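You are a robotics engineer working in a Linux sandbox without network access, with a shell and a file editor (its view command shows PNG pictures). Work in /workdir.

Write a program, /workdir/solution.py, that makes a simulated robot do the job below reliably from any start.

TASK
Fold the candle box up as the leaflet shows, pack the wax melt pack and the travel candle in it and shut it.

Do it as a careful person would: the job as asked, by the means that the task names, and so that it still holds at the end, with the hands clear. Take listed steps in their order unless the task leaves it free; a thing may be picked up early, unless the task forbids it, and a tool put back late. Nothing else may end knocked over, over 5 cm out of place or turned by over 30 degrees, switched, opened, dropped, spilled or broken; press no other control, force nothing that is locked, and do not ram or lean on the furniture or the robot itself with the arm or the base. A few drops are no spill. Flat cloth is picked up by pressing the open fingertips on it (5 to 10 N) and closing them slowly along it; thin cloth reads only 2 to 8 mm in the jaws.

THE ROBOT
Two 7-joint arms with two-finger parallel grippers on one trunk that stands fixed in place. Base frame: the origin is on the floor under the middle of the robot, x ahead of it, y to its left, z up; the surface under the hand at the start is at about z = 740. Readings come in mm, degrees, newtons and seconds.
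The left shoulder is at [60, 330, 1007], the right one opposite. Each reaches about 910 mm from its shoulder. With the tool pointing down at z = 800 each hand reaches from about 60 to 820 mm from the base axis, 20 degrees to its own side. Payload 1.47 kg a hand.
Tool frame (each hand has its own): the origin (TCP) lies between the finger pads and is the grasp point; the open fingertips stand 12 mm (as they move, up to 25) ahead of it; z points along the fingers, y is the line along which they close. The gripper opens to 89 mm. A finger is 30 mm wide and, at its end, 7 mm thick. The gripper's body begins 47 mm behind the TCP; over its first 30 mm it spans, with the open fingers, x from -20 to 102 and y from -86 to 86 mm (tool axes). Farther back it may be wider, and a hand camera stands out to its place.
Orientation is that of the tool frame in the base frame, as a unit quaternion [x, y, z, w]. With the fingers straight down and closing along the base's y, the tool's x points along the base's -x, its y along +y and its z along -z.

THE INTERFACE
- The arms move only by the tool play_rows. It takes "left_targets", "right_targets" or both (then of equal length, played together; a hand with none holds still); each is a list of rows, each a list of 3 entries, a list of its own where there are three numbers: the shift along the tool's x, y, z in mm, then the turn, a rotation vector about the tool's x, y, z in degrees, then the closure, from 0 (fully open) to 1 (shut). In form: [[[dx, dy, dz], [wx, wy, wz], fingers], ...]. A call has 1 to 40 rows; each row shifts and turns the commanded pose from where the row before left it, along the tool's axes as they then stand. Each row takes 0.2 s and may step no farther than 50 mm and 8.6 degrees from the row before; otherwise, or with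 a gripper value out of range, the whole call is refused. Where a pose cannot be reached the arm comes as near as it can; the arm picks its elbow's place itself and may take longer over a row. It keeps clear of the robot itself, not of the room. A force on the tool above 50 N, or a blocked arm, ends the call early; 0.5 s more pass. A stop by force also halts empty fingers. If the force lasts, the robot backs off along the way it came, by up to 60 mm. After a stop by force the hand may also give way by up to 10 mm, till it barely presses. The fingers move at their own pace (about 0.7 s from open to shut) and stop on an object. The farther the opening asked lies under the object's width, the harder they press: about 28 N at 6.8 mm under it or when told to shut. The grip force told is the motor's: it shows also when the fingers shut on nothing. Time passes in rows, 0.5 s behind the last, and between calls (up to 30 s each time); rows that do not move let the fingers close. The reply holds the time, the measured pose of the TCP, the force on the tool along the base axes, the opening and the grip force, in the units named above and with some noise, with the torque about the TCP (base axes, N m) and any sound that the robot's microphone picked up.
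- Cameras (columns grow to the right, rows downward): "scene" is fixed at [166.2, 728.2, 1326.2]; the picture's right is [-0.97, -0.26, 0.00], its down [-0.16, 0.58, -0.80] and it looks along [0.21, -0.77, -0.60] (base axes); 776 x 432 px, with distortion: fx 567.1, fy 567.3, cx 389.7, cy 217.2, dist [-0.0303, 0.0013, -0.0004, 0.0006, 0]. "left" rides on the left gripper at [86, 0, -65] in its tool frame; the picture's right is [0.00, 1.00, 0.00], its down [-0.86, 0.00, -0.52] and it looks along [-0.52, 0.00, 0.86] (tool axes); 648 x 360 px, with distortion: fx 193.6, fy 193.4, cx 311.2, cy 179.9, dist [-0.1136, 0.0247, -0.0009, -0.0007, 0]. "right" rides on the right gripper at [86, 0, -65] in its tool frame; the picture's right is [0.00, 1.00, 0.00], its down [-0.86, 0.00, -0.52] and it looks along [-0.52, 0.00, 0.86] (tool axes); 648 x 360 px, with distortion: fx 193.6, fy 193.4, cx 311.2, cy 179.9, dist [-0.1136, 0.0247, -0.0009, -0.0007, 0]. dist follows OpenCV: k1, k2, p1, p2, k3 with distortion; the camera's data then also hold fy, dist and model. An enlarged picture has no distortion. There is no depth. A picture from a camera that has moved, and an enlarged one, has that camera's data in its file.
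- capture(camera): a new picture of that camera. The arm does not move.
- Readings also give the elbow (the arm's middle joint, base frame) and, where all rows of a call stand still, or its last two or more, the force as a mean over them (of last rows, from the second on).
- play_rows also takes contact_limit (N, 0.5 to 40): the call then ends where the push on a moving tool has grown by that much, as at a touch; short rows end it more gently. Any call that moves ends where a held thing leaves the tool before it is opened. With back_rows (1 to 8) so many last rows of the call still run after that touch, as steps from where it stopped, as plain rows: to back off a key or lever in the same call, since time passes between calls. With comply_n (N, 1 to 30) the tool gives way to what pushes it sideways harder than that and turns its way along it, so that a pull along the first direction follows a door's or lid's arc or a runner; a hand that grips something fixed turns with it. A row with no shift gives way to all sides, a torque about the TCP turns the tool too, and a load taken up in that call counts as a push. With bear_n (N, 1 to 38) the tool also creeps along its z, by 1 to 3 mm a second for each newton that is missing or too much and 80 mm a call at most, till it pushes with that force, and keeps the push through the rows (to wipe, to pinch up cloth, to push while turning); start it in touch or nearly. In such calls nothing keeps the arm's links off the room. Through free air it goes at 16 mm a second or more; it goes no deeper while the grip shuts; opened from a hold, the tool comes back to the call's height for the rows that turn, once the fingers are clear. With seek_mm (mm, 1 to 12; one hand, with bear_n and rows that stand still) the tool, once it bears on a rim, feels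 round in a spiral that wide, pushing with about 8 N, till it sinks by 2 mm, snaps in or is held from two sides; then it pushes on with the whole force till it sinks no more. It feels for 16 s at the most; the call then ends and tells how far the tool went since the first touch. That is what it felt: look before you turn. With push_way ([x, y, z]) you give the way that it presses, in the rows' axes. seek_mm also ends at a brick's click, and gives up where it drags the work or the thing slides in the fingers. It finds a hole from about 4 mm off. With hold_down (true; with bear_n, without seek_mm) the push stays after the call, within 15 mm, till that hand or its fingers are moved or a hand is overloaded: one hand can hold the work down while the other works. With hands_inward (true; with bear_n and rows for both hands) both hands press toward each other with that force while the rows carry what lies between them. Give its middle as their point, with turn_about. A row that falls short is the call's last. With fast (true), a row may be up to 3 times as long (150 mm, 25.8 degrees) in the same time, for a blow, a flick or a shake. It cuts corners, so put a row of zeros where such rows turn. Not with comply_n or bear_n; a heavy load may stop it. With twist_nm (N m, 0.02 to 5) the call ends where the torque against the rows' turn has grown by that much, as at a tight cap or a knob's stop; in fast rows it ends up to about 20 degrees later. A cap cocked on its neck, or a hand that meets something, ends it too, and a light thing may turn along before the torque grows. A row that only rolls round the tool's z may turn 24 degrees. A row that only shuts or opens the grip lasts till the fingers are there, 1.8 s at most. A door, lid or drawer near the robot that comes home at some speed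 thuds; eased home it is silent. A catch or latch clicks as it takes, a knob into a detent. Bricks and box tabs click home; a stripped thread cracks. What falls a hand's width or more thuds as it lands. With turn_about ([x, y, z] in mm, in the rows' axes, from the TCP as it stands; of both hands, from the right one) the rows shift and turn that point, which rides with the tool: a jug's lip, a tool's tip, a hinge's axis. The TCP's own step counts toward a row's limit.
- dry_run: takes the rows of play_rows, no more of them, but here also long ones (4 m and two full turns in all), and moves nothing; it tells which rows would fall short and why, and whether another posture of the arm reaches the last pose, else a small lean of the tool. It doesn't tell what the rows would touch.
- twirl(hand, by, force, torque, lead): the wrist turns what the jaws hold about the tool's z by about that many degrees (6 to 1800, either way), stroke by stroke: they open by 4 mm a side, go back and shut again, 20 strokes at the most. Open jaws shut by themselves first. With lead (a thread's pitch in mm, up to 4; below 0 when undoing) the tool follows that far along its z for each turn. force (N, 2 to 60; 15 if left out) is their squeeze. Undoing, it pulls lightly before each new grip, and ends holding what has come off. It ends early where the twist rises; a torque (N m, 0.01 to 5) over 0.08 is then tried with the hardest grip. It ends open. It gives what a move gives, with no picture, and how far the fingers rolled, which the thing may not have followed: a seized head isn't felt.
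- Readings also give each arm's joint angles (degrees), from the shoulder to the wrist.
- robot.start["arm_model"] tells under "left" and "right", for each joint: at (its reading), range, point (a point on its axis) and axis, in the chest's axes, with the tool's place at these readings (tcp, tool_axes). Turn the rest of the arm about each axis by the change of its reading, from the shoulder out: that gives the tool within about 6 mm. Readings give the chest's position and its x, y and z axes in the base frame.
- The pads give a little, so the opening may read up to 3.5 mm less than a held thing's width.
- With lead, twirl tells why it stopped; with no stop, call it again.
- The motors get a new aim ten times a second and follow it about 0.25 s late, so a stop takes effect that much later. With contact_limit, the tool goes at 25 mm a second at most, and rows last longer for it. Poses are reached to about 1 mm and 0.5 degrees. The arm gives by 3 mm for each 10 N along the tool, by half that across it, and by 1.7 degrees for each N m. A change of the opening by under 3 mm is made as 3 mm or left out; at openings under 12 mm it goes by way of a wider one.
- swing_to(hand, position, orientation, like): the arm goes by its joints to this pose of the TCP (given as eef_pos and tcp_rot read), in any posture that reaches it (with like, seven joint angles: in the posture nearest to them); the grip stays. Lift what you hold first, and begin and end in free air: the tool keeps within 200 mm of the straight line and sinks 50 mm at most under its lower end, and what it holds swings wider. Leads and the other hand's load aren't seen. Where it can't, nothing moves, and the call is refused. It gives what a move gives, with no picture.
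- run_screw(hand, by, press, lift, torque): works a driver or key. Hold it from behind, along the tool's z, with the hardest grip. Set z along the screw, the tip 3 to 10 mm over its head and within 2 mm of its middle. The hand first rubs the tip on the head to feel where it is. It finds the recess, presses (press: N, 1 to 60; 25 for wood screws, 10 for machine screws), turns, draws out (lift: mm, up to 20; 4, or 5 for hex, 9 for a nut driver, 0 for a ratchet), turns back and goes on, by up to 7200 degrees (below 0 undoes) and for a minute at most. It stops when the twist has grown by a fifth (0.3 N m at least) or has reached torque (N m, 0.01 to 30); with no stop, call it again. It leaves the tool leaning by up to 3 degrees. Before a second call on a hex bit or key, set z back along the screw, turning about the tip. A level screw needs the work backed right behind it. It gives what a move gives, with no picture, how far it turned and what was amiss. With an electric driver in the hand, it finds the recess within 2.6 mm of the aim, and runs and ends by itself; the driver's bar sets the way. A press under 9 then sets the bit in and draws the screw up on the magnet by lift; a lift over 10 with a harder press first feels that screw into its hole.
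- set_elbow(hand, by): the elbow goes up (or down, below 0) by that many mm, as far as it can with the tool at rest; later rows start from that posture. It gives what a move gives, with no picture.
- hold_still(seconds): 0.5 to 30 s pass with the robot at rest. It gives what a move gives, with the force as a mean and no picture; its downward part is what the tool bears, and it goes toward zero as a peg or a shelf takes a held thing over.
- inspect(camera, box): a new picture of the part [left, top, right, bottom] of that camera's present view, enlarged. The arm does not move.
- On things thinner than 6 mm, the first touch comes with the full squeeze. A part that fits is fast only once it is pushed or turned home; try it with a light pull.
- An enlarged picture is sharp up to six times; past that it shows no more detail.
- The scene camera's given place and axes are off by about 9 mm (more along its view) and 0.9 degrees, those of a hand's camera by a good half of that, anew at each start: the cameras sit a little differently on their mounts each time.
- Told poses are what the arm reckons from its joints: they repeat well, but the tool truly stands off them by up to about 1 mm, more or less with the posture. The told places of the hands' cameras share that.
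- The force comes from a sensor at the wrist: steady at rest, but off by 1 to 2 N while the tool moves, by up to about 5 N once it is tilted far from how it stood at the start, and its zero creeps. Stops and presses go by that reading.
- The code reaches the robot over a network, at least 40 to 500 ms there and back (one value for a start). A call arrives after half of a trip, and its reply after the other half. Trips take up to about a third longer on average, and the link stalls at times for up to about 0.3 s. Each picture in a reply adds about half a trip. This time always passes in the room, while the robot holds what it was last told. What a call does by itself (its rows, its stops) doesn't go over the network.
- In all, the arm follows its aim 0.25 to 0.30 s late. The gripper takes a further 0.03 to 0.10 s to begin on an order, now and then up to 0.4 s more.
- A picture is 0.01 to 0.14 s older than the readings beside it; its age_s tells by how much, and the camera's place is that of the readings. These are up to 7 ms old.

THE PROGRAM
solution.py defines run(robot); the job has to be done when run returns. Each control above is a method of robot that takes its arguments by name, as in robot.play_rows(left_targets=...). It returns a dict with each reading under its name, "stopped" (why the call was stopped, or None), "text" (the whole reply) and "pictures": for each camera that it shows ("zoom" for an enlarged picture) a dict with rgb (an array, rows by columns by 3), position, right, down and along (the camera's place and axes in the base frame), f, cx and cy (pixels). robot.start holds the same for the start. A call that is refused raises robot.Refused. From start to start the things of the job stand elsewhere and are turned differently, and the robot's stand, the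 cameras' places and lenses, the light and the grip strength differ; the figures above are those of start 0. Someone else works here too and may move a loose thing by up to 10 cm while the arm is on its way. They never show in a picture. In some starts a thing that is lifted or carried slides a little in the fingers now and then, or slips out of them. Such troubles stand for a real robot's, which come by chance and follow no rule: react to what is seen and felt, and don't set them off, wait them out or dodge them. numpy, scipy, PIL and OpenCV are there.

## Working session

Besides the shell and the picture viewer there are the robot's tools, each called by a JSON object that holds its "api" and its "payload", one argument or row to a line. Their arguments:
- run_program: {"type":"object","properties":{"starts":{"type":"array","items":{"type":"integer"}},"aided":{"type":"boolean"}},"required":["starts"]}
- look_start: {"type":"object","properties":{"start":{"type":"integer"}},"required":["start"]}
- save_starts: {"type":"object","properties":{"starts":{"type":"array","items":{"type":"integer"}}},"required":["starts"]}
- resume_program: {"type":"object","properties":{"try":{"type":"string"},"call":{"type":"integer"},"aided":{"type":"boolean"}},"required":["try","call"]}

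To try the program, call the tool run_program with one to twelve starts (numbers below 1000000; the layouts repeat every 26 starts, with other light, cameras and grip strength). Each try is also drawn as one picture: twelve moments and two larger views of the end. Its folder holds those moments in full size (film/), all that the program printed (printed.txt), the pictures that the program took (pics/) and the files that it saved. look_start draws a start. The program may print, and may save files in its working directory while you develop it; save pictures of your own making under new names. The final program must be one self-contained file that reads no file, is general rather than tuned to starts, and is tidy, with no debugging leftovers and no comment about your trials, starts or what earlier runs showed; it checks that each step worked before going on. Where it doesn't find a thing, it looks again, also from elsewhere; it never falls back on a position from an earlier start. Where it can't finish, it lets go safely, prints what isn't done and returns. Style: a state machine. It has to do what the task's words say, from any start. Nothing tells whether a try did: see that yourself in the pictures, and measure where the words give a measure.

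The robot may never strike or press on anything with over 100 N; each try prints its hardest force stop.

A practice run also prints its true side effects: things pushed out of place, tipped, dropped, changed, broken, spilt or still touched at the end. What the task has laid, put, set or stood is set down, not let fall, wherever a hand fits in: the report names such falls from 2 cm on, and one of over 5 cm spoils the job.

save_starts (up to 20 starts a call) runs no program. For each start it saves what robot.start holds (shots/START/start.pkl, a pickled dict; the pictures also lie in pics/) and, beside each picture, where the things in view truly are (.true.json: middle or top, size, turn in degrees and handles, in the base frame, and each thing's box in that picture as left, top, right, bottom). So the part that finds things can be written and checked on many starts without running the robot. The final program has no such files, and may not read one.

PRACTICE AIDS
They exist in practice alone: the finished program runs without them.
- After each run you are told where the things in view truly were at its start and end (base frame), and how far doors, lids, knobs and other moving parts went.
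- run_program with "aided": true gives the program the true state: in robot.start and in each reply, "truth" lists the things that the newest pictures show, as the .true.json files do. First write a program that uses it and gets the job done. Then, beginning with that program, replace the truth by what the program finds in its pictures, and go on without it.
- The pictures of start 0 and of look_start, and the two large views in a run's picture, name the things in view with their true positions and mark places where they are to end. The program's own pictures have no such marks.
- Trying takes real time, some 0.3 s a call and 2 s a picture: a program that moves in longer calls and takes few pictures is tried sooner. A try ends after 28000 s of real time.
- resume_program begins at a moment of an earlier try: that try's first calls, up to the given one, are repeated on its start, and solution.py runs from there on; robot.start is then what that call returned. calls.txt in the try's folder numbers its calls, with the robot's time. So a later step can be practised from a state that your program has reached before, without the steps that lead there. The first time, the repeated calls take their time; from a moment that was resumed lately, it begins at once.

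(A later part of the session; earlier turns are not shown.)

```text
truly, at the end (base frame, mm): candle box middle [386.0, 75.0, 745.0], turned 14.0 degrees; wax melt pack middle [552.0, -136.0, 752.0], turned -45.0 degrees; candle box inside top [386.0, 76.0, 747.0], turned 14.0 degrees; travel candle middle [567.0, 142.0, 754.0], turned -103.0 degrees; candle box left lid wing middle [270.0, 215.0, 742.0], turned to 2.5 degrees (shut 90.0, open 0.0); yellow t-shirt middle [450.0, 374.0, 760.0], its own corners (two of the hem, then the upper outer ends) [[363.0, 366.0, 742.0], [443.0, 319.0, 751.0], [409.0, 270.0, 741.0], [403.0, 473.0, 745.0]], the middle of its top edge [533.0, 320.0, 742.0], 21% lying open; candle box right lid wing middle [423.0, 254.0, 747.0], turned to -2.0 degrees (shut 90.0, open 0.0); candle box lid middle [347.0, 232.0, 744.0], turned to 0.8 degrees (shut 90.0, open 0.0); candle box left back ear middle [280.0, 134.0, 742.0], turned to 1.0 degrees (shut 90.0, open 0.0); candle box lid flap middle [329.0, 304.0, 745.0], turned to 1.4 degrees (shut 90.0, open 0.0); candle box back wall middle [366.0, 156.0, 745.0], turned to -0.8 degrees (shut 90.0, open 0.0); candle box right back ear middle [452.0, 176.0, 749.0], turned to -0.1 degrees (shut 90.0, open 0.0); candle box left side middle [300.0, 53.0, 742.0], turned to 1.8 degrees (shut 90.0, open 0.0); folded yellow t-shirt middle [670.0, 327.0, 771.0], turned -89.0 degrees; folded yellow t-shirt middle [680.0, 331.0, 750.0], turned -91.0 degrees; candle box right side middle [472.0, 96.0, 749.0], turned to -0.0 degrees (shut 90.0, open 0.0)
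truly, parts that move: candle box right lid wing turns from 90 (shut) to 0 (open) degrees: 0 at the start, -2 to 0.3 on the way, -2 at the end; candle box right back ear turns from 90 (shut) to 0 (open) degrees: -0 at the start, -0.1 to -0 on the way, -0.1 at the end; candle box inner wall turns from 90 (shut) to 0 (open) degrees: 0 at the start, 0 to 0 on the way, 0 at the end; candle box wall top turns from 90 (shut) to 0 (open) degrees: 0 at the start, 0 to 0 on the way, 0 at the end; candle box lid turns from 90 (shut) to 0 (open) degrees: 0.2 at the start, -1.1 to 0.8 on the way, 0.8 at the end; candle box lid flap turns from 90 (shut) to 0 (open) degrees: -0 at the start, -0 to 1.8 on the way, 1.4 at the end; candle box front wall turns from 90 (shut) to 0 (open) degrees: 0 at the start, 0 to 0.2 on the way, 0.2 at the end; candle box right front ear turns from 90 (shut) to 0 (open) degrees: -0 at the start, -0 to -0 on the way, -0 at the end
The box is folded, packed and shut.

start 52: the program ran to its end; ended at 716 s after 367 calls; force stops 0; side effects: none; picture: runs/069_start52/film.png
truly, at the start (base frame, mm): candle box middle [325.0, 135.0, 741.0], turned -172.0 degrees; wax melt pack middle [508.0, -74.0, 752.0], turned -130.0 degrees; candle box inside top [325.0, 133.0, 743.0], turned -172.0 degrees; travel candle middle [535.0, 172.0, 754.0], turned -81.0 degrees; candle box left lid wing middle [426.0, -17.0, 741.0], turned to 0.0 degrees (shut 90.0, open 0.0); candle box left back ear middle [424.0, 65.0, 741.0], turned to 0.0 degrees (shut 90.0, open 0.0); candle box lid middle [347.0, -26.0, 741.0], turned to -0.0 degrees (shut 90.0, open 0.0); candle box lid flap middle [358.0, -99.0, 741.0], turned to 0.0 degrees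 (shut 90.0, open 0.0); candle box left front ear middle [401.0, 231.0, 741.0], turned to -0.0 degrees (shut 90.0, open 0.0); candle box back wall middle [337.0, 52.0, 741.0], turned to -0.0 degrees (shut 90.0, open 0.0); box leaflet middle [688.0, 72.0, 873.0], turned -91.0 degrees; yellow t-shirt middle [340.0, 436.0, 768.0], its own corners (two of the hem, then the upper outer ends) [[277.0, 454.0, 742.0], [306.0, 367.0, 742.0], [336.0, 340.0, 741.0], [296.0, 518.0, 741.0]], the middle of its top edge [440.0, 415.0, 742.0], 20% lying open; candle box inner wall middle [307.0, 263.0, 741.0], turned to 0.0 degrees (shut 90.0, open 0.0); candle box wall top middle [310.0, 241.0, 741.0], turned to 0.0 degrees (shut 90.0, open 0.0); candle box left side middle [413.0, 147.0, 741.0], turned to -0.0 degrees (shut 90.0, open 0.0); candle box front wall middle [313.0, 218.0, 741.0], turned to -0.0 degrees (shut 90.0, open 0.0)
truly, at the end (base frame, mm): candle box middle [457.0, 115.0, 741.0], turned -179.0 degrees; candle box inside top [457.0, 113.0, 743.0], turned -179.0 degrees; candle box wall top middle [456.0, 176.0, 781.0], turned to 75.2 degrees (shut 90.0, open 0.0); candle box lid flap middle [456.0, 167.0, 764.0], turned to 85.5 degrees (shut 90.0, open 0.0); candle box inner wall middle [456.0, 172.0, 763.0], turned to 103.4 degrees (shut 90.0, open 0.0); candle box front wall middle [456.0, 179.0, 761.0], turned to 89.5 degrees (shut 90.0, open 0.0); candle box lid middle [457.0, 108.0, 780.0], turned to 93.8 degrees (shut 90.0, open 0.0); candle box right lid wing middle [392.0, 109.0, 766.0], turned to 86.9 degrees (shut 90.0, open 0.0); candle box right side middle [388.0, 114.0, 761.0], turned to 89.1 degrees (shut 90.0, open 0.0); candle box left lid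 wing middle [522.0, 111.0, 766.0], turned to 86.9 degrees (shut 90.0, open 0.0); candle box left side middle [526.0, 116.0, 761.0], turned to 89.1 degrees (shut 90.0, open 0.0); candle box back wall middle [458.0, 50.0, 761.0], turned to 86.8 degrees (shut 90.0, open 0.0); candle box left back ear middle [505.0, 54.0, 761.0], turned to 89.4 degrees (shut 90.0, open 0.0); box leaflet middle [688.0, 72.0, 873.0], turned -91.0 degrees; yellow t-shirt middle [340.0, 436.0, 768.0], its own corners (two of the hem, then the upper outer ends) [[277.0, 454.0, 742.0], [306.0, 367.0, 742.0], [336.0, 340.0, 741.0], [296.0, 518.0, 741.0]], the middle of its top edge [440.0, 415.0, 742.0], 20% lying open; folded yellow t-shirt middle [620.0, 427.0, 771.0], turned -89.0 degrees
truly, parts that move: candle box left lid wing turns from 90 (shut) to 0 (open) degrees: 0 at the start, -0.6 to 94.9 on the way, 86.9 at the end; candle box left back ear turns from 90 (shut) to 0 (open) degrees: 0 at the start, 0 to 141.5 on the way, 89.4 at the end; candle box lid turns from 90 (shut) to 0 (open) degrees: -0 at the start, -0.2 to 93.8 on the way, 93.8 at the end; candle box lid flap turns from 90 (shut) to 0 (open) degrees: 0 at the start, 0 to 109.4 on the way, 85.5 at the end; candle box left front ear turns from 90 (shut) to 0 (open) degrees: -0 at the start, -0 to 141.7 on the way, 89.5 at the end; candle box back wall turns from 90 (shut) to 0 (open) degrees: -0 at the start, -0.8 to 90.7 on the way, 86.8 at the end; candle box inner wall turns from 90 (shut) to 0 (open) degrees: 0 at the start, 0 to 122.6 on the way, 103.4 at the end; candle box wall top turns from 90 (shut) to 0 (open) degrees: 0 at the start, -0.1 to 83.6 on the way, 75.2 at the end
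pack_wax: the wax melt pack has moved.
pack_candle: the travel candle is not in the fingers.
The box is folded, packed and shut.

start 53: the program ran to its end; ended at 684 s after 328 calls; force stops 0; side effects: none; picture: runs/069_start53/film.png
truly, at the start (base frame, mm): candle box middle [428.0, 170.0, 741.0], turned 177.0 degrees; wax melt pack middle [539.0, -69.0, 752.0], turned -20.0 degrees; candle box inside top [428.0, 168.0, 743.0], turned 177.0 degrees; travel candle middle [565.0, 193.0, 754.0], turned -109.0 degrees; candle box lid flap middle [416.0, -66.0, 741.0], turned to 0.0 degrees (shut 90.0, open 0.0); candle box left lid wing middle [499.0, 1.0, 741.0], turned to 0.0 degrees (shut 90.0, open 0.0); candle box lid middle [420.0, 8.0, 741.0], turned to -0.0 degrees (shut 90.0, open 0.0); candle box right lid wing middle [341.0, 9.0, 741.0], turned to 0.0 degrees (shut 90.0, open 0.0); candle box back wall middle [424.0, 86.0, 741.0], turned to -0.0 degrees (shut 90.0, open 0.0); candle box left back ear middle [512.0, 83.0, 741.0], turned to 0.0 degrees (shut 90.0, open 0.0); towel middle [419.0, -261.0, 759.0], its own corners [[325.0, -264.0, 741.0], [409.0, -305.0, 741.0], [543.0, -282.0, 741.0], [490.0, -256.0, 772.0]], 20% lying open; candle box right back ear middle [336.0, 91.0, 741.0], turned to 0.0 degrees (shut 90.0, open 0.0); candle box left side middle [517.0, 165.0, 741.0], turned to -0.0 degrees (shut 90.0, open 0.0); box leaflet middle [730.0, 80.0, 873.0], turned -91.0 degrees; candle box front wall middle [432.0, 253.0, 741.0], turned to -0.0 degrees (shut 90.0, open 0.0); candle box right front ear middle [344.0, 259.0, 741.0], turned to -0.0 degrees (shut 90.0, open 0.0)
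truly, at the end (base frame, mm): candle box middle [453.0, 119.0, 741.0], turned -178.0 degrees; candle box inside top [454.0, 117.0, 743.0], turned -178.0 degrees; candle box wall top middle [452.0, 180.0, 782.0], turned to 73.7 degrees (shut 90.0, open 0.0); candle box lid flap middle [452.0, 171.0, 764.0], turned to 85.4 degrees (shut 90.0, open 0.0); candle box inner wall middle [452.0, 176.0, 763.0], turned to 104.8 degrees (shut 90.0, open 0.0); candle box front wall middle [452.0, 183.0, 761.0], turned to 89.5 degrees (shut 90.0, open 0.0); candle box lid middle [454.0, 112.0, 780.0], turned to 93.9 degrees (shut 90.0, open 0.0); candle box right side middle [384.0, 117.0, 761.0], turned to 89.1 degrees (shut 90.0, open 0.0); candle box left lid wing middle [519.0, 116.0, 765.0], turned to 86.9 degrees (shut 90.0, open 0.0); candle box left side middle [523.0, 121.0, 761.0], turned to 89.1 degrees (shut 90.0, open 0.0); candle box back wall middle [455.0, 54.0, 761.0], turned to 86.8 degrees (shut 90.0, open 0.0); candle box left back ear middle [502.0, 59.0, 761.0], turned to 89.4 degrees (shut 90.0, open 0.0); box leaflet middle [730.0, 80.0, 873.0], turned -91.0 degrees; yellow t-shirt middle [390.0, 436.0, 768.0], its own corners (two of the hem, then the upper outer ends) [[327.0, 454.0, 742.0], [356.0, 367.0, 742.0], [386.0, 340.0, 741.0], [346.0, 518.0, 741.0]], the middle of its top edge [490.0, 415.0, 742.0], 21% lying open; towel middle [419.0, -261.0, 759.0], its own corners [[325.0, -264.0, 741.0], [409.0, -305.0, 741.0], [543.0, -282.0, 741.0], [490.0, -256.0, 772.0]], 20% lying open; folded yellow t-shirt middle [670.0, 427.0, 771.0], turned -89.0 degrees
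truly, parts that move: candle box lid flap turns from 90 (shut) to 0 (open) degrees: 0 at the start, -0.2 to 109 on the way, 85.4 at the end; candle box left lid wing turns from 90 (shut) to 0 (open) degrees: 0 at the start, -0.5 to 95.3 on the way, 86.9 at the end; candle box lid turns from 90 (shut) to 0 (open) degrees: -0 at the start, -1.3 to 93.9 on the way, 93.9 at the end; candle box right lid wing turns from 90 (shut) to 0 (open) degrees: 0 at the start, -0.2 to 99.6 on the way, 86.9 at the end; candle box back wall turns from 90 (shut) to 0 (open) degrees: -0 at the start, -0.9 to 90.7 on the way, 86.8 at the end; candle box left back ear turns from 90 (shut) to 0 (open) degrees: 0 at the start, -0.1 to 142 on the way, 89.4 at the end; candle box right back ear turns from 90 (shut) to 0 (open) degrees: 0 at the start, 0 to 142.2 on the way, 89.3 at the end; candle box left side turns from 90 (shut) to 0 (open) degrees: -0 at the start, -0 to 129.4 on the way, 89.1 at the end
The box is folded, packed and shut.

start 59: the program ran to its end; ended at 662 s after 330 calls; force stops 0; side effects: none; picture: runs/069_start59/film.png
truly, at the start (base frame, mm): candle box middle [319.0, 143.0, 741.0], turned -166.0 degrees; wax melt pack middle [522.0, -33.0, 752.0], turned 166.0 degrees; candle box inside top [319.0, 141.0, 743.0], turned -166.0 degrees; travel candle middle [517.0, 217.0, 754.0], turned -112.0 degrees; yellow t-shirt middle [340.0, 436.0, 768.0], its own corners (two of the hem, then the upper outer ends) [[277.0, 454.0, 742.0], [306.0, 367.0, 742.0], [336.0, 340.0, 741.0], [296.0, 518.0, 741.0]], the middle of its top edge [440.0, 415.0, 742.0], 20% lying open; candle box lid flap middle [378.0, -86.0, 741.0], turned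 to 0.0 degrees (shut 90.0, open 0.0); candle box lid middle [359.0, -14.0, 741.0], turned to -0.0 degrees (shut 90.0, open 0.0); candle box left lid wing middle [436.0, 3.0, 741.0], turned to 0.0 degrees (shut 90.0, open 0.0); folded yellow t-shirt middle [620.0, 428.0, 771.0], turned -89.0 degrees; candle box right lid wing middle [284.0, -36.0, 741.0], turned to 0.0 degrees (shut 90.0, open 0.0); candle box back wall middle [340.0, 62.0, 741.0], turned to -0.0 degrees (shut 90.0, open 0.0); candle box left back ear middle [425.0, 85.0, 741.0], turned to 0.0 degrees (shut 90.0, open 0.0); folded yellow t-shirt middle [630.0, 432.0, 750.0], turned -91.0 degrees; candle box right back ear middle [254.0, 41.0, 741.0], turned to 0.0 degrees (shut 90.0, open 0.0); towel middle [369.0, -261.0, 759.0], its own corners [[276.0, -264.0, 741.0], [359.0, -305.0, 741.0], [493.0, -282.0, 741.0], [440.0, -256.0, 772.0]], 20% lying open; candle box left front ear middle [383.0, 247.0, 741.0], turned to -0.0 degrees (shut 90.0, open 0.0)
truly, at the end (base frame, mm): candle box middle [455.0, 116.0, 741.0], turned -179.0 degrees; candle box inside top [455.0, 114.0, 743.0], turned -179.0 degrees; candle box wall top middle [454.0, 177.0, 782.0], turned to 73.5 degrees (shut 90.0, open 0.0); candle box lid flap middle [454.0, 168.0, 764.0], turned to 85.3 degrees (shut 90.0, open 0.0); candle box inner wall middle [454.0, 173.0, 763.0], turned to 105.0 degrees (shut 90.0, open 0.0); candle box front wall middle [454.0, 180.0, 761.0], turned to 89.5 degrees (shut 90.0, open 0.0); candle box lid middle [455.0, 109.0, 780.0], turned to 94.1 degrees (shut 90.0, open 0.0); candle box right lid wing middle [390.0, 110.0, 765.0], turned to 86.9 degrees (shut 90.0, open 0.0); candle box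 right side middle [386.0, 115.0, 761.0], turned to 89.1 degrees (shut 90.0, open 0.0); candle box left lid wing middle [520.0, 112.0, 765.0], turned to 86.9 degrees (shut 90.0, open 0.0); candle box left side middle [524.0, 116.0, 761.0], turned to 89.1 degrees (shut 90.0, open 0.0); candle box back wall middle [455.0, 51.0, 761.0], turned to 86.8 degrees (shut 90.0, open 0.0); candle box left back ear middle [502.0, 55.0, 761.0], turned to 89.4 degrees (shut 90.0, open 0.0); box leaflet middle [691.0, 42.0, 873.0], turned -92.0 degrees; yellow t-shirt middle [340.0, 436.0, 768.0], its own corners (two of the hem, then the upper outer ends) [[277.0, 454.0, 742.0], [306.0, 367.0, 742.0], [336.0, 340.0, 741.0], [296.0, 518.0, 741.0]], the middle of its top edge [440.0, 415.0, 742.0], 21% lying open; folded yellow t-shirt middle [620.0, 428.0, 771.0], turned -89.0 degrees
truly, parts that move: candle box lid flap turns from 90 (shut) to 0 (open) degrees: 0 at the start, 0 to 109.2 on the way, 85.3 at the end; candle box lid turns from 90 (shut) to 0 (open) degrees: -0 at the start, -0.7 to 94.1 on the way, 94.1 at the end; candle box left lid wing turns from 90 (shut) to 0 (open) degrees: 0 at the start, 0 to 95.2 on the way, 86.9 at the end; candle box right lid wing turns from 90 (shut) to 0 (open) degrees: 0 at the start, -0.4 to 96.6 on the way, 86.9 at the end; candle box back wall turns from 90 (shut) to 0 (open) degrees: -0 at the start, -0.9 to 90.7 on the way, 86.8 at the end; candle box left back ear turns from 90 (shut) to 0 (open) degrees: 0 at the start, 0 to 141.8 on the way, 89.4 at the end; candle box right back ear turns from 90 (shut) to 0 (open) degrees: 0 at the start, 0 to 142.3 on the way, 89.2 at the end; candle box left front ear turns from 90 (shut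) to 0 (open) degrees: -0 at the start, -0.1 to 142 on the way, 89.5 at the end
The box is folded, packed and shut.

start 60: the program ran to its end; ended at 676 s after 308 calls; force stops 0; side effects: none; picture: runs/069_start60/film.png
truly, at the start (base frame, mm): candle box middle [436.0, -4.0, 741.0], turned 170.0 degrees; wax melt pack middle [610.0, -216.0, 752.0], turned 137.0 degrees; candle box inside top [436.0, -6.0, 743.0], turned 170.0 degrees; travel candle middle [617.0, 73.0, 754.0], turned -82.0 degrees; yellow t-shirt middle [440.0, 286.0, 768.0], its own corners (two of the hem, then the upper outer ends) [[377.0, 304.0, 742.0], [406.0, 217.0, 742.0], [436.0, 190.0, 741.0], [396.0, 368.0, 741.0]], the middle of its top edge [540.0, 265.0, 742.0], 20% lying open; candle box inner wall middle [459.0, 123.0, 741.0], turned to 0.0 degrees (shut 90.0, open 0.0); candle box wall top middle [455.0, 101.0, 741.0], turned to 0.0 degrees (shut 90.0, open 0.0); candle box front wall middle [451.0, 78.0, 741.0], turned to -0.0 degrees (shut 90.0, open 0.0); box leaflet middle [777.0, -98.0, 873.0], turned -88.0 degrees; candle box left lid wing middle [484.0, -181.0, 741.0], turned to 0.0 degrees (shut 90.0, open 0.0); candle box right front ear middle [364.0, 95.0, 741.0], turned to -0.0 degrees (shut 90.0, open 0.0); candle box left front ear middle [538.0, 63.0, 741.0], turned to -0.0 degrees (shut 90.0, open 0.0); candle box left back ear middle [508.0, -102.0, 741.0], turned to 0.0 degrees (shut 90.0, open 0.0); towel middle [469.0, -411.0, 759.0], its own corners [[376.0, -414.0, 741.0], [459.0, -455.0, 741.0], [593.0, -432.0, 741.0], [540.0, -406.0, 772.0]], 20% lying open; candle box lid flap middle [393.0, -237.0, 741.0], turned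 to 0.0 degrees (shut 90.0, open 0.0); candle box lid middle [407.0, -164.0, 741.0], turned to -0.0 degrees (shut 90.0, open 0.0)
truly, at the end (base frame, mm): candle box middle [444.0, -30.0, 741.0], turned 180.0 degrees; candle box inside top [444.0, -32.0, 743.0], turned 180.0 degrees; candle box wall top middle [445.0, 31.0, 781.0], turned to 81.1 degrees (shut 90.0, open 0.0); candle box lid flap middle [445.0, 23.0, 763.0], turned to 84.9 degrees (shut 90.0, open 0.0); candle box inner wall middle [445.0, 27.0, 762.0], turned to 97.7 degrees (shut 90.0, open 0.0); candle box front wall middle [445.0, 34.0, 761.0], turned to 89.3 degrees (shut 90.0, open 0.0); candle box lid middle [444.0, -37.0, 779.0], turned to 94.4 degrees (shut 90.0, open 0.0); candle box right side middle [375.0, -30.0, 761.0], turned to 89.2 degrees (shut 90.0, open 0.0); candle box left lid wing middle [510.0, -35.0, 765.0], turned to 87.0 degrees (shut 90.0, open 0.0); candle box left side middle [514.0, -30.0, 761.0], turned to 89.2 degrees (shut 90.0, open 0.0); candle box back wall middle [444.0, -95.0, 761.0], turned to 86.8 degrees (shut 90.0, open 0.0); candle box left back ear middle [491.0, -91.0, 761.0], turned to 89.2 degrees (shut 90.0, open 0.0); yellow t-shirt middle [440.0, 286.0, 768.0], its own corners (two of the hem, then the upper outer ends) [[377.0, 304.0, 742.0], [406.0, 217.0, 742.0], [436.0, 190.0, 741.0], [396.0, 368.0, 741.0]], the middle of its top edge [540.0, 265.0, 742.0], 20% lying open; box leaflet middle [777.0, -98.0, 873.0], turned -88.0 degrees; towel middle [469.0, -411.0, 759.0], its own corners [[376.0, -414.0, 741.0], [459.0, -455.0, 741.0], [593.0, -432.0, 741.0], [540.0, -406.0, 772.0]], 20% lying open; folded yellow t-shirt middle [720.0, 278.0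, 771.0], turned -89.0 degrees
truly, parts that move: candle box inner wall turns from 90 (shut) to 0 (open) degrees: 0 at the start, 0 to 122.3 on the way, 97.7 at the end; candle box wall top turns from 90 (shut) to 0 (open) degrees: 0 at the start, -0.1 to 85.6 on the way, 81.1 at the end; candle box front wall turns from 90 (shut) to 0 (open) degrees: -0 at the start, -1.3 to 91.7 on the way, 89.3 at the end; candle box left lid wing turns from 90 (shut) to 0 (open) degrees: 0 at the start, -0.2 to 94.8 on the way, 87 at the end; candle box right front ear turns from 90 (shut) to 0 (open) degrees: -0 at the start, -0 to 142.5 on the way, 89.5 at the end; candle box left front ear turns from 90 (shut) to 0 (open) degrees: -0 at the start, -0.1 to 141.8 on the way, 89.5 at the end; candle box left back ear turns from 90 (shut) to 0 (open) degrees: 0 at the start, 0 to 141.7 on the way, 89.2 at the end; candle box lid flap turns from 90 (shut) to 0 (open) degrees: 0 at the start, -0.3 to 109.8 on the way, 84.9 at the end
The box is folded, packed and shut.

start 62: the program ran to its end; ended at 801 s after 337 calls; force stops 0; side effects: none; picture: runs/069_start62/film.png
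truly, at the start (base frame, mm): candle box middle [365.0, 159.0, 741.0], turned -149.0 degrees; wax melt pack middle [567.0, -112.0, 752.0], turned 60.0 degrees; candle box inside top [366.0, 157.0, 743.0], turned -149.0 degrees; travel candle middle [575.0, 211.0, 754.0], turned -109.0 degrees; candle box lid flap middle [486.0, -44.0, 741.0], turned to 0.0 degrees (shut 90.0, open 0.0); candle box lid middle [448.0, 20.0, 741.0], turned to -0.0 degrees (shut 90.0, open 0.0); candle box right lid wing middle [382.0, -23.0, 741.0], turned to 0.0 degrees (shut 90.0, open 0.0); candle box left lid wing middle [517.0, 58.0, 741.0], turned to 0.0 degrees (shut 90.0, open 0.0); candle box back wall middle [408.0, 87.0, 741.0], turned to -0.0 degrees (shut 90.0, open 0.0); candle box right back ear middle [332.0, 42.0, 741.0], turned to 0.0 degrees (shut 90.0, open 0.0); candle box left back ear middle [483.0, 133.0, 741.0], turned to 0.0 degrees (shut 90.0, open 0.0); candle box left front ear middle [397.0, 277.0, 741.0], turned to -0.0 degrees (shut 90.0, open 0.0); candle box left side middle [441.0, 204.0, 741.0], turned to -0.0 degrees (shut 90.0, open 0.0); box leaflet middle [741.0, 33.0, 873.0], turned -90.0 degrees; candle box front wall middle [322.0, 231.0, 741.0], turned to -0.0 degrees (shut 90.0, open 0.0); yellow t-shirt middle [390.0, 436.0, 768.0], its own corners (two of the hem, then the upper outer ends) [[327.0, 454.0, 742.0], [356.0, 367.0, 742.0], [386.0, 340.0, 741.0], [346.0, 518.0, 741.0]], the middle of its top edge [490.0, 415.0, 742.0], 20% lying open
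truly, at the end (base frame, mm): candle box middle [455.0, 123.0, 741.0], turned -179.0 degrees; candle box inside top [455.0, 121.0, 743.0], turned -179.0 degrees; candle box wall top middle [454.0, 184.0, 781.0], turned to 74.6 degrees (shut 90.0, open 0.0); candle box lid flap middle [454.0, 176.0, 763.0], turned to 85.3 degrees (shut 90.0, open 0.0); candle box inner wall middle [454.0, 180.0, 763.0], turned to 104.0 degrees (shut 90.0, open 0.0); candle box front wall middle [454.0, 187.0, 761.0], turned to 89.5 degrees (shut 90.0, open 0.0); candle box lid middle [455.0, 116.0, 780.0], turned to 94.1 degrees (shut 90.0, open 0.0); candle box right lid wing middle [389.0, 117.0, 765.0], turned to 86.9 degrees (shut 90.0, open 0.0); candle box right side middle [385.0, 122.0, 761.0], turned to 89.1 degrees (shut 90.0, open 0.0); candle box left lid wing middle [520.0, 119.0, 765.0], turned to 86.9 degrees (shut 90.0, open 0.0); candle box left side middle [524.0, 124.0, 761.0], turned to 89.1 degrees (shut 90.0, open 0.0); candle box back wall middle [455.0, 58.0, 761.0], turned to 86.8 degrees (shut 90.0, open 0.0); candle box left back ear middle [502.0, 63.0, 761.0], turned to 89.5 degrees (shut 90.0, open 0.0); box leaflet middle [741.0, 33.0, 873.0], turned -90.0 degrees; yellow t-shirt middle [390.0, 436.0, 768.0], its own corners (two of the hem, then the upper outer ends) [[327.0, 454.0, 742.0], [356.0, 367.0, 742.0], [386.0, 340.0, 741.0], [346.0, 518.0, 741.0]], the middle of its top edge [490.0, 415.0, 742.0], 21% lying open; towel middle [419.0, -261.0, 759.0], its own corners [[325.0, -264.0, 741.0], [409.0, -305.0, 741.0], [543.0, -282.0, 741.0], [490.0, -256.0, 772.0]], 20% lying open
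truly, parts that move: candle box lid flap turns from 90 (shut) to 0 (open) degrees: 0 at the start, -0.1 to 108.4 on the way, 85.3 at the end; candle box lid turns from 90 (shut) to 0 (open) degrees: -0 at the start, -0.4 to 94.1 on the way, 94.1 at the end; candle box right lid wing turns from 90 (shut) to 0 (open) degrees: 0 at the start, -0.1 to 96.7 on the way, 86.9 at the end; candle box left lid wing turns from 90 (shut) to 0 (open) degrees: 0 at the start, -0.4 to 95.4 on the way, 86.9 at the end; candle box back wall turns from 90 (shut) to 0 (open) degrees: -0 at the start, -0.9 to 90.7 on the way, 86.8 at the end; candle box right back ear turns from 90 (shut) to 0 (open) degrees: 0 at the start, 0 to 142.9 on the way, 89.4 at the end; candle box left back ear turns from 90 (shut) to 0 (open) degrees: 0 at the start, -0.1 to 141.4 on the way, 89.5 at the end; candle box left front ear turns from 90 (shut) to 0 (open) degrees: -0 at the start, -0 to 142 on the way, 89.5 at the end
The box is folded, packed and shut.

start 63: the program ran to its end; ended at 630 s after 323 calls; force stops 0; side effects: none; picture: runs/069_start63/film.png
truly, at the start (base frame, mm): candle box middle [427.0, 67.0, 741.0], turned -176.0 degrees; wax melt pack middle [583.0, -179.0, 752.0], turned -92.0 degrees; candle box inside top [427.0, 66.0, 743.0], turned -176.0 degrees; travel candle middle [569.0, 169.0, 754.0], turned -93.0 degrees; candle box lid flap middle [442.0, -168.0, 741.0], turned to 0.0 degrees (shut 90.0, open 0.0); candle box left lid wing middle [516.0, -92.0, 741.0], turned to 0.0 degrees (shut 90.0, open 0.0); candle box lid middle [437.0, -95.0, 741.0], turned to -0.0 degrees (shut 90.0, open 0.0); towel middle [419.0, -311.0,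 759.0], its own corners [[325.0, -314.0, 741.0], [409.0, -355.0, 741.0], [543.0, -332.0, 741.0], [490.0, -306.0, 772.0]], 20% lying open; candle box right lid wing middle [359.0, -102.0, 741.0], turned to 0.0 degrees (shut 90.0, open 0.0); candle box back wall middle [432.0, -16.0, 741.0], turned to -0.0 degrees (shut 90.0, open 0.0); candle box left back ear middle [520.0, -10.0, 741.0], turned to 0.0 degrees (shut 90.0, open 0.0); candle box right back ear middle [344.0, -21.0, 741.0], turned to 0.0 degrees (shut 90.0, open 0.0); candle box inner wall middle [418.0, 196.0, 741.0], turned to 0.0 degrees (shut 90.0, open 0.0); candle box wall top middle [420.0, 174.0, 741.0], turned to 0.0 degrees (shut 90.0, open 0.0); candle box left side middle [515.0, 73.0, 741.0], turned to -0.0 degrees (shut 90.0, open 0.0); box leaflet middle [745.0, -3.0, 873.0], turned -90.0 degrees
truly, at the end (base frame, mm): candle box middle [457.0, 69.0, 741.0], turned -178.0 degrees; candle box inside top [457.0, 67.0, 743.0], turned -178.0 degrees; candle box wall top middle [455.0, 130.0, 781.0], turned to 75.3 degrees (shut 90.0, open 0.0); candle box lid flap middle [455.0, 121.0, 764.0], turned to 85.4 degrees (shut 90.0, open 0.0); candle box inner wall middle [455.0, 126.0, 763.0], turned to 103.3 degrees (shut 90.0, open 0.0); candle box front wall middle [455.0, 133.0, 761.0], turned to 89.5 degrees (shut 90.0, open 0.0); candle box lid middle [457.0, 62.0, 780.0], turned to 94.0 degrees (shut 90.0, open 0.0); candle box right lid wing middle [392.0, 62.0, 765.0], turned to 86.9 degrees (shut 90.0, open 0.0); candle box right side middle [388.0, 67.0, 761.0], turned to 89.1 degrees (shut 90.0, open 0.0); candle box left lid wing middle [522.0, 66.0, 765.0], turned to 86.9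 degrees (shut 90.0, open 0.0); candle box left side middle [526.0, 71.0, 761.0], turned to 89.1 degrees (shut 90.0, open 0.0); candle box back wall middle [459.0, 4.0, 761.0], turned to 86.8 degrees (shut 90.0, open 0.0); candle box left back ear middle [506.0, 9.0, 761.0], turned to 89.2 degrees (shut 90.0, open 0.0); box leaflet middle [745.0, -3.0, 873.0], turned -90.0 degrees; yellow t-shirt middle [390.0, 386.0, 768.0], its own corners (two of the hem, then the upper outer ends) [[327.0, 404.0, 742.0], [356.0, 317.0, 742.0], [386.0, 290.0, 741.0], [346.0, 468.0, 741.0]], the middle of its top edge [490.0, 365.0, 742.0], 20% lying open; towel middle [419.0, -311.0, 759.0], its own corners [[325.0, -314.0, 741.0], [409.0, -355.0, 741.0], [543.0, -332.0, 741.0], [490.0, -306.0, 772.0]], 20% lying open
truly, parts that move: candle box lid flap turns from 90 (shut) to 0 (open) degrees: 0 at the start, -0.1 to 108.5 on the way, 85.4 at the end; candle box left lid wing turns from 90 (shut) to 0 (open) degrees: 0 at the start, -0.6 to 95.2 on the way, 86.9 at the end; candle box lid turns from 90 (shut) to 0 (open) degrees: -0 at the start, -1.7 to 94 on the way, 94 at the end; candle box right lid wing turns from 90 (shut) to 0 (open) degrees: 0 at the start, -0.3 to 99.4 on the way, 86.9 at the end; candle box back wall turns from 90 (shut) to 0 (open) degrees: -0 at the start, -0.9 to 90.7 on the way, 86.8 at the end; candle box left back ear turns from 90 (shut) to 0 (open) degrees: 0 at the start, 0 to 141.8 on the way, 89.2 at the end; candle box right back ear turns from 90 (shut) to 0 (open) degrees: 0 at the start, 0 to 142.5 on the way, 89.2 at the end; candle box inner wall turns from 90 (shut) to 0 (open) degrees: 0 at the start, 0 to 121 on the way, 103.3 at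 the end
The box is folded, packed and shut.

start 64: the program ran to its end; ended at 651 s after 350 calls; force stops 0; side effects: none; picture: runs/069_start64/film.png
truly, at the start (base frame, mm): candle box middle [351.0, 173.0, 741.0], turned -172.0 degrees; wax melt pack middle [539.0, -82.0, 752.0], turned 172.0 degrees; candle box inside top [351.0, 171.0, 743.0], turned -172.0 degrees; travel candle middle [520.0, 173.0, 754.0], turned -124.0 degrees; yellow t-shirt middle [340.0, 436.0, 768.0], its own corners (two of the hem, then the upper outer ends) [[277.0, 454.0, 742.0], [306.0, 367.0, 742.0], [336.0, 340.0, 741.0], [296.0, 518.0, 741.0]], the middle of its top edge [440.0, 415.0, 742.0], 20% lying open; folded yellow t-shirt middle [620.0, 427.0, 771.0], turned -89.0 degrees; candle box left front ear middle [426.0, 270.0, 741.0], turned to -0.0 degrees (shut 90.0, open 0.0); candle box inner wall middle [332.0, 301.0, 741.0], turned to 0.0 degrees (shut 90.0, open 0.0); candle box lid flap middle [384.0, -61.0, 741.0], turned to 0.0 degrees (shut 90.0, open 0.0); candle box wall top middle [335.0, 279.0, 741.0], turned to 0.0 degrees (shut 90.0, open 0.0); folded yellow t-shirt middle [630.0, 431.0, 750.0], turned -91.0 degrees; candle box lid middle [374.0, 12.0, 741.0], turned to 0.0 degrees (shut 90.0, open 0.0); candle box front wall middle [339.0, 256.0, 741.0], turned to -0.0 degrees (shut 90.0, open 0.0); candle box left lid wing middle [452.0, 21.0, 741.0], turned to 0.0 degrees (shut 90.0, open 0.0); candle box right lid wing middle [296.0, -1.0, 741.0], turned to 0.0 degrees (shut 90.0, open 0.0); candle box back wall middle [362.0, 90.0, 741.0], turned to -0.0 degrees (shut 90.0, open 0.0)
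truly, at the end (base frame, mm): candle box middle [451.0, 117.0, 741.0], turned -180.0 degrees; candle box inside top [451.0, 116.0, 743.0], turned -180.0 degrees; candle box wall top middle [450.0, 178.0, 781.0], turned to 77.6 degrees (shut 90.0, open 0.0); candle box lid flap middle [451.0, 170.0, 765.0], turned to 85.8 degrees (shut 90.0, open 0.0); candle box inner wall middle [451.0, 175.0, 763.0], turned to 101.1 degrees (shut 90.0, open 0.0); candle box lid middle [451.0, 110.0, 780.0], turned to 93.4 degrees (shut 90.0, open 0.0); candle box front wall middle [450.0, 182.0, 761.0], turned to 89.4 degrees (shut 90.0, open 0.0); candle box right lid wing middle [386.0, 112.0, 766.0], turned to 86.9 degrees (shut 90.0, open 0.0); candle box right side middle [382.0, 117.0, 761.0], turned to 89.0 degrees (shut 90.0, open 0.0); candle box left lid wing middle [516.0, 113.0, 766.0], turned to 86.9 degrees (shut 90.0, open 0.0); candle box left side middle [520.0, 118.0, 761.0], turned to 89.0 degrees (shut 90.0, open 0.0); candle box back wall middle [452.0, 52.0, 761.0], turned to 86.8 degrees (shut 90.0, open 0.0); candle box left back ear middle [499.0, 57.0, 761.0], turned to 89.4 degrees (shut 90.0, open 0.0); box leaflet middle [697.0, 63.0, 873.0], turned -89.0 degrees; yellow t-shirt middle [339.0, 436.0, 767.0], its own corners (two of the hem, then the upper outer ends) [[276.0, 455.0, 742.0], [301.0, 366.0, 742.0], [332.0, 342.0, 741.0], [296.0, 518.0, 741.0]], the middle of its top edge [440.0, 415.0, 742.0], 20% lying open; folded yellow t-shirt middle [620.0, 427.0, 771.0], turned -89.0 degrees
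truly, parts that move: candle box left front ear turns from 90 (shut) to 0 (open) degrees: -0 at the start, -0.1 to 141.6 on the way, 89.5 at the end; candle box inner wall turns from 90 (shut) to 0 (open) degrees: 0 at the start, 0 to 121.8 on the way, 101.1 at the end; candle box lid flap turns from 90 (shut) to 0 (open) degrees: 0 at the start, -0.2 to 109.7 on the way, 85.8 at the end; candle box wall top turns from 90 (shut) to 0 (open) degrees: 0 at the start, -0.1 to 85.3 on the way, 77.6 at the end; candle box lid turns from 90 (shut) to 0 (open) degrees: 0 at the start, -1.2 to 93.4 on the way, 93.4 at the end; candle box front wall turns from 90 (shut) to 0 (open) degrees: -0 at the start, -2.4 to 91.6 on the way, 89.4 at the end; candle box left lid wing turns from 90 (shut) to 0 (open) degrees: 0 at the start, -1.2 to 95.7 on the way, 86.9 at the end; candle box right lid wing turns from 90 (shut) to 0 (open) degrees: 0 at the start, 0 to 98.9 on the way, 86.9 at the end
The box is folded, packed and shut.

start 65: the program ran to its end; ended at 622 s after 326 calls; force stops 0; side effects: none; picture: runs/069_start65/film.png
truly, at the start (base frame, mm): candle box middle [384.0, 93.0, 741.0], turned 174.0 degrees; wax melt pack middle [532.0, -108.0, 752.0], turned 26.0 degrees; candle box inside top [384.0, 91.0, 743.0], turned 174.0 degrees; travel candle middle [547.0, 204.0, 754.0], turned -73.0 degrees; candle box left lid wing middle [445.0, -79.0, 741.0], turned to 0.0 degrees (shut 90.0, open 0.0); candle box lid flap middle [360.0, -142.0, 741.0], turned to 0.0 degrees (shut 90.0, open 0.0); towel middle [369.0, -261.0, 759.0], its own corners [[276.0, -264.0, 741.0], [359.0, -305.0, 741.0], [493.0, -282.0, 741.0], [440.0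, -256.0, 772.0]], 20% lying open; candle box lid middle [367.0, -68.0, 741.0], turned to -0.0 degrees (shut 90.0, open 0.0); candle box inner wall middle [398.0, 221.0, 741.0], turned to 0.0 degrees (shut 90.0, open 0.0); candle box wall top middle [395.0, 199.0, 741.0], turned to 0.0 degrees (shut 90.0, open 0.0); candle box front wall middle [393.0, 176.0, 741.0], turned to -0.0 degrees (shut 90.0, open 0.0); candle box left back ear middle [463.0, 1.0, 741.0], turned to 0.0 degrees (shut 90.0, open 0.0); candle box right front ear middle [305.0, 187.0, 741.0], turned to -0.0 degrees (shut 90.0, open 0.0); candle box left front ear middle [481.0, 168.0, 741.0], turned to -0.0 degrees (shut 90.0, open 0.0); candle box back wall middle [375.0, 10.0, 741.0], turned to -0.0 degrees (shut 90.0, open 0.0); yellow t-shirt middle [340.0, 436.0, 768.0], its own corners (two of the hem, then the upper outer ends) [[277.0, 454.0, 742.0], [306.0, 367.0, 742.0], [336.0, 340.0, 741.0], [296.0, 518.0, 741.0]], the middle of its top edge [440.0, 415.0, 742.0], 20% lying open
truly, at the end (base frame, mm): candle box middle [454.0, 114.0, 741.0], turned -179.0 degrees; candle box inside top [454.0, 112.0, 743.0], turned -179.0 degrees; candle box wall top middle [453.0, 175.0, 782.0], turned to 74.0 degrees (shut 90.0, open 0.0); candle box lid flap middle [453.0, 167.0, 764.0], turned to 85.3 degrees (shut 90.0, open 0.0); candle box inner wall middle [453.0, 171.0, 763.0], turned to 104.6 degrees (shut 90.0, open 0.0); candle box lid middle [454.0, 107.0, 780.0], turned to 94.0 degrees (shut 90.0, open 0.0); candle box front wall middle [453.0, 178.0, 761.0], turned to 89.5 degrees (shut 90.0, open 0.0); candle box right lid wing middle [389.0, 109.0, 765.0], turned to 86.9 degrees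 (shut 90.0, open 0.0); candle box right side middle [385.0, 113.0, 761.0], turned to 89.1 degrees (shut 90.0, open 0.0); candle box left lid wing middle [519.0, 110.0, 765.0], turned to 86.9 degrees (shut 90.0, open 0.0); candle box left side middle [523.0, 115.0, 761.0], turned to 89.1 degrees (shut 90.0, open 0.0); candle box back wall middle [455.0, 49.0, 761.0], turned to 86.8 degrees (shut 90.0, open 0.0); candle box left back ear middle [502.0, 54.0, 761.0], turned to 89.5 degrees (shut 90.0, open 0.0); box leaflet middle [698.0, 30.0, 873.0], turned -90.0 degrees; yellow t-shirt middle [340.0, 436.0, 768.0], its own corners (two of the hem, then the upper outer ends) [[277.0, 454.0, 742.0], [306.0, 367.0, 742.0], [336.0, 340.0, 741.0], [296.0, 518.0, 741.0]], the middle of its top edge [440.0, 415.0, 742.0], 21% lying open; folded yellow t-shirt middle [620.0, 428.0, 771.0], turned -89.0 degrees
truly, parts that move: candle box left lid wing turns from 90 (shut) to 0 (open) degrees: 0 at the start, -0.6 to 95.5 on the way, 86.9 at the end; candle box lid flap turns from 90 (shut) to 0 (open) degrees: 0 at the start, -0.1 to 109.7 on the way, 85.3 at the end; candle box lid turns from 90 (shut) to 0 (open) degrees: -0 at the start, -0.3 to 94 on the way, 94 at the end; candle box inner wall turns from 90 (shut) to 0 (open) degrees: 0 at the start, 0 to 121.3 on the way, 104.6 at the end; candle box wall top turns from 90 (shut) to 0 (open) degrees: 0 at the start, -0.1 to 81.5 on the way, 74 at the end; candle box front wall turns from 90 (shut) to 0 (open) degrees: -0 at the start, -2.8 to 91.6 on the way, 89.5 at the end; candle box left back ear turns from 90 (shut) to 0 (open) degrees: 0 at the start, -0.2 to 141.9 on the way, 89.5 at the end; candle box right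 front ear turns from 90 (shut) to 0 (open) degrees: -0 at the start, -0 to 142.3 on the way, 89.5 at the end
The box is folded, packed and shut.

start 72: the program ran to its end; ended at 649 s after 332 calls; force stops 0; side effects: none; picture: runs/069_start72/film.png
truly, at the start (base frame, mm): candle box middle [422.0, 12.0, 741.0], turned 5.0 degrees; wax melt pack middle [611.0, -189.0, 752.0], turned -74.0 degrees; candle box inside top [422.0, 14.0, 743.0], turned 5.0 degrees; travel candle middle [589.0, 127.0, 754.0], turned -82.0 degrees; candle box left front ear middle [342.0, -81.0, 741.0], turned to -0.0 degrees (shut 90.0, open 0.0); candle box inner wall middle [434.0, -117.0, 741.0], turned to 0.0 degrees (shut 90.0, open 0.0); candle box wall top middle [432.0, -94.0, 741.0], turned to -0.0 degrees (shut 90.0, open 0.0); candle box left lid wing middle [328.0, 169.0, 741.0], turned to 0.0 degrees (shut 90.0, open 0.0); candle box front wall middle [430.0, -72.0, 741.0], turned to -0.0 degrees (shut 90.0, open 0.0); candle box lid middle [407.0, 173.0, 741.0], turned to 0.0 degrees (shut 90.0, open 0.0); candle box left back ear middle [326.0, 86.0, 741.0], turned to 0.0 degrees (shut 90.0, open 0.0); candle box back wall middle [414.0, 95.0, 741.0], turned to -0.0 degrees (shut 90.0, open 0.0); candle box lid flap middle [400.0, 247.0, 741.0], turned to 0.0 degrees (shut 90.0, open 0.0); candle box left side middle [334.0, 4.0, 741.0], turned to -0.0 degrees (shut 90.0, open 0.0); candle box right lid wing middle [485.0, 183.0, 741.0], turned to 0.0 degrees (shut 90.0, open 0.0); candle box right front ear middle [518.0, -64.0, 741.0], turned to -0.0 degrees (shut 90.0, open 0.0)
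truly, at the end (base frame, mm): candle box middle [450.0, -22.0, 741.0], turned -1.0 degrees; candle box inside top [450.0, -21.0, 743.0], turned -1.0 degrees; candle box wall top middle [449.0, -83.0, 781.0], turned to 75.7 degrees (shut 90.0, open 0.0); candle box lid flap middle [449.0, -75.0, 765.0], turned to 85.8 degrees (shut 90.0, open 0.0); candle box inner wall middle [449.0, -80.0, 763.0], turned to 103.0 degrees (shut 90.0, open 0.0); candle box front wall middle [449.0, -87.0, 761.0], turned to 89.4 degrees (shut 90.0, open 0.0); candle box lid middle [450.0, -15.0, 780.0], turned to 93.5 degrees (shut 90.0, open 0.0); candle box left lid wing middle [385.0, -17.0, 766.0], turned to 86.9 degrees (shut 90.0, open 0.0); candle box left side middle [381.0, -21.0, 761.0], turned to 89.0 degrees (shut 90.0, open 0.0); candle box right lid wing middle [515.0, -19.0, 766.0], turned to 86.9 degrees (shut 90.0, open 0.0); candle box right side middle [519.0, -23.0, 761.0], turned to 89.0 degrees (shut 90.0, open 0.0); candle box back wall middle [451.0, 43.0, 761.0], turned to 86.7 degrees (shut 90.0, open 0.0); candle box right back ear middle [498.0, 38.0, 761.0], turned to 89.4 degrees (shut 90.0, open 0.0); towel middle [469.0, -311.0, 759.0], its own corners [[376.0, -314.0, 741.0], [459.0, -355.0, 741.0], [593.0, -332.0, 741.0], [540.0, -306.0, 772.0]], 20% lying open; box leaflet middle [795.0, -3.0, 873.0], turned -91.0 degrees; yellow t-shirt middle [440.0, 386.0, 768.0], its own corners (two of the hem, then the upper outer ends) [[377.0, 404.0, 742.0], [406.0, 317.0, 742.0], [436.0, 290.0, 741.0], [396.0, 468.0, 741.0]], the middle of its top edge [540.0, 365.0, 742.0], 20% lying open
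truly, parts that move: candle box left front ear turns from 90 (shut) to 0 (open) degrees: -0 at the start, -0 to 142 on the way, 89.5 at the end; candle box inner wall turns from 90 (shut) to 0 (open) degrees: 0 at the start, 0 to 121.6 on the way, 103 at the end; candle box wall top turns from 90 (shut) to 0 (open) degrees: -0 at the start, -0.1 to 82.1 on the way, 75.7 at the end; candle box left lid wing turns from 90 (shut) to 0 (open) degrees: 0 at the start, 0 to 98.3 on the way, 86.9 at the end; candle box front wall turns from 90 (shut) to 0 (open) degrees: -0 at the start, -0.3 to 91.7 on the way, 89.4 at the end; candle box lid turns from 90 (shut) to 0 (open) degrees: 0 at the start, -0.2 to 93.5 on the way, 93.5 at the end; candle box left back ear turns from 90 (shut) to 0 (open) degrees: 0 at the start, 0 to 142.2 on the way, 89.2 at the end; candle box back wall turns from 90 (shut) to 0 (open) degrees: -0 at the start, -0.9 to 90.6 on the way, 86.7 at the end
The box is folded, packed and shut.
```

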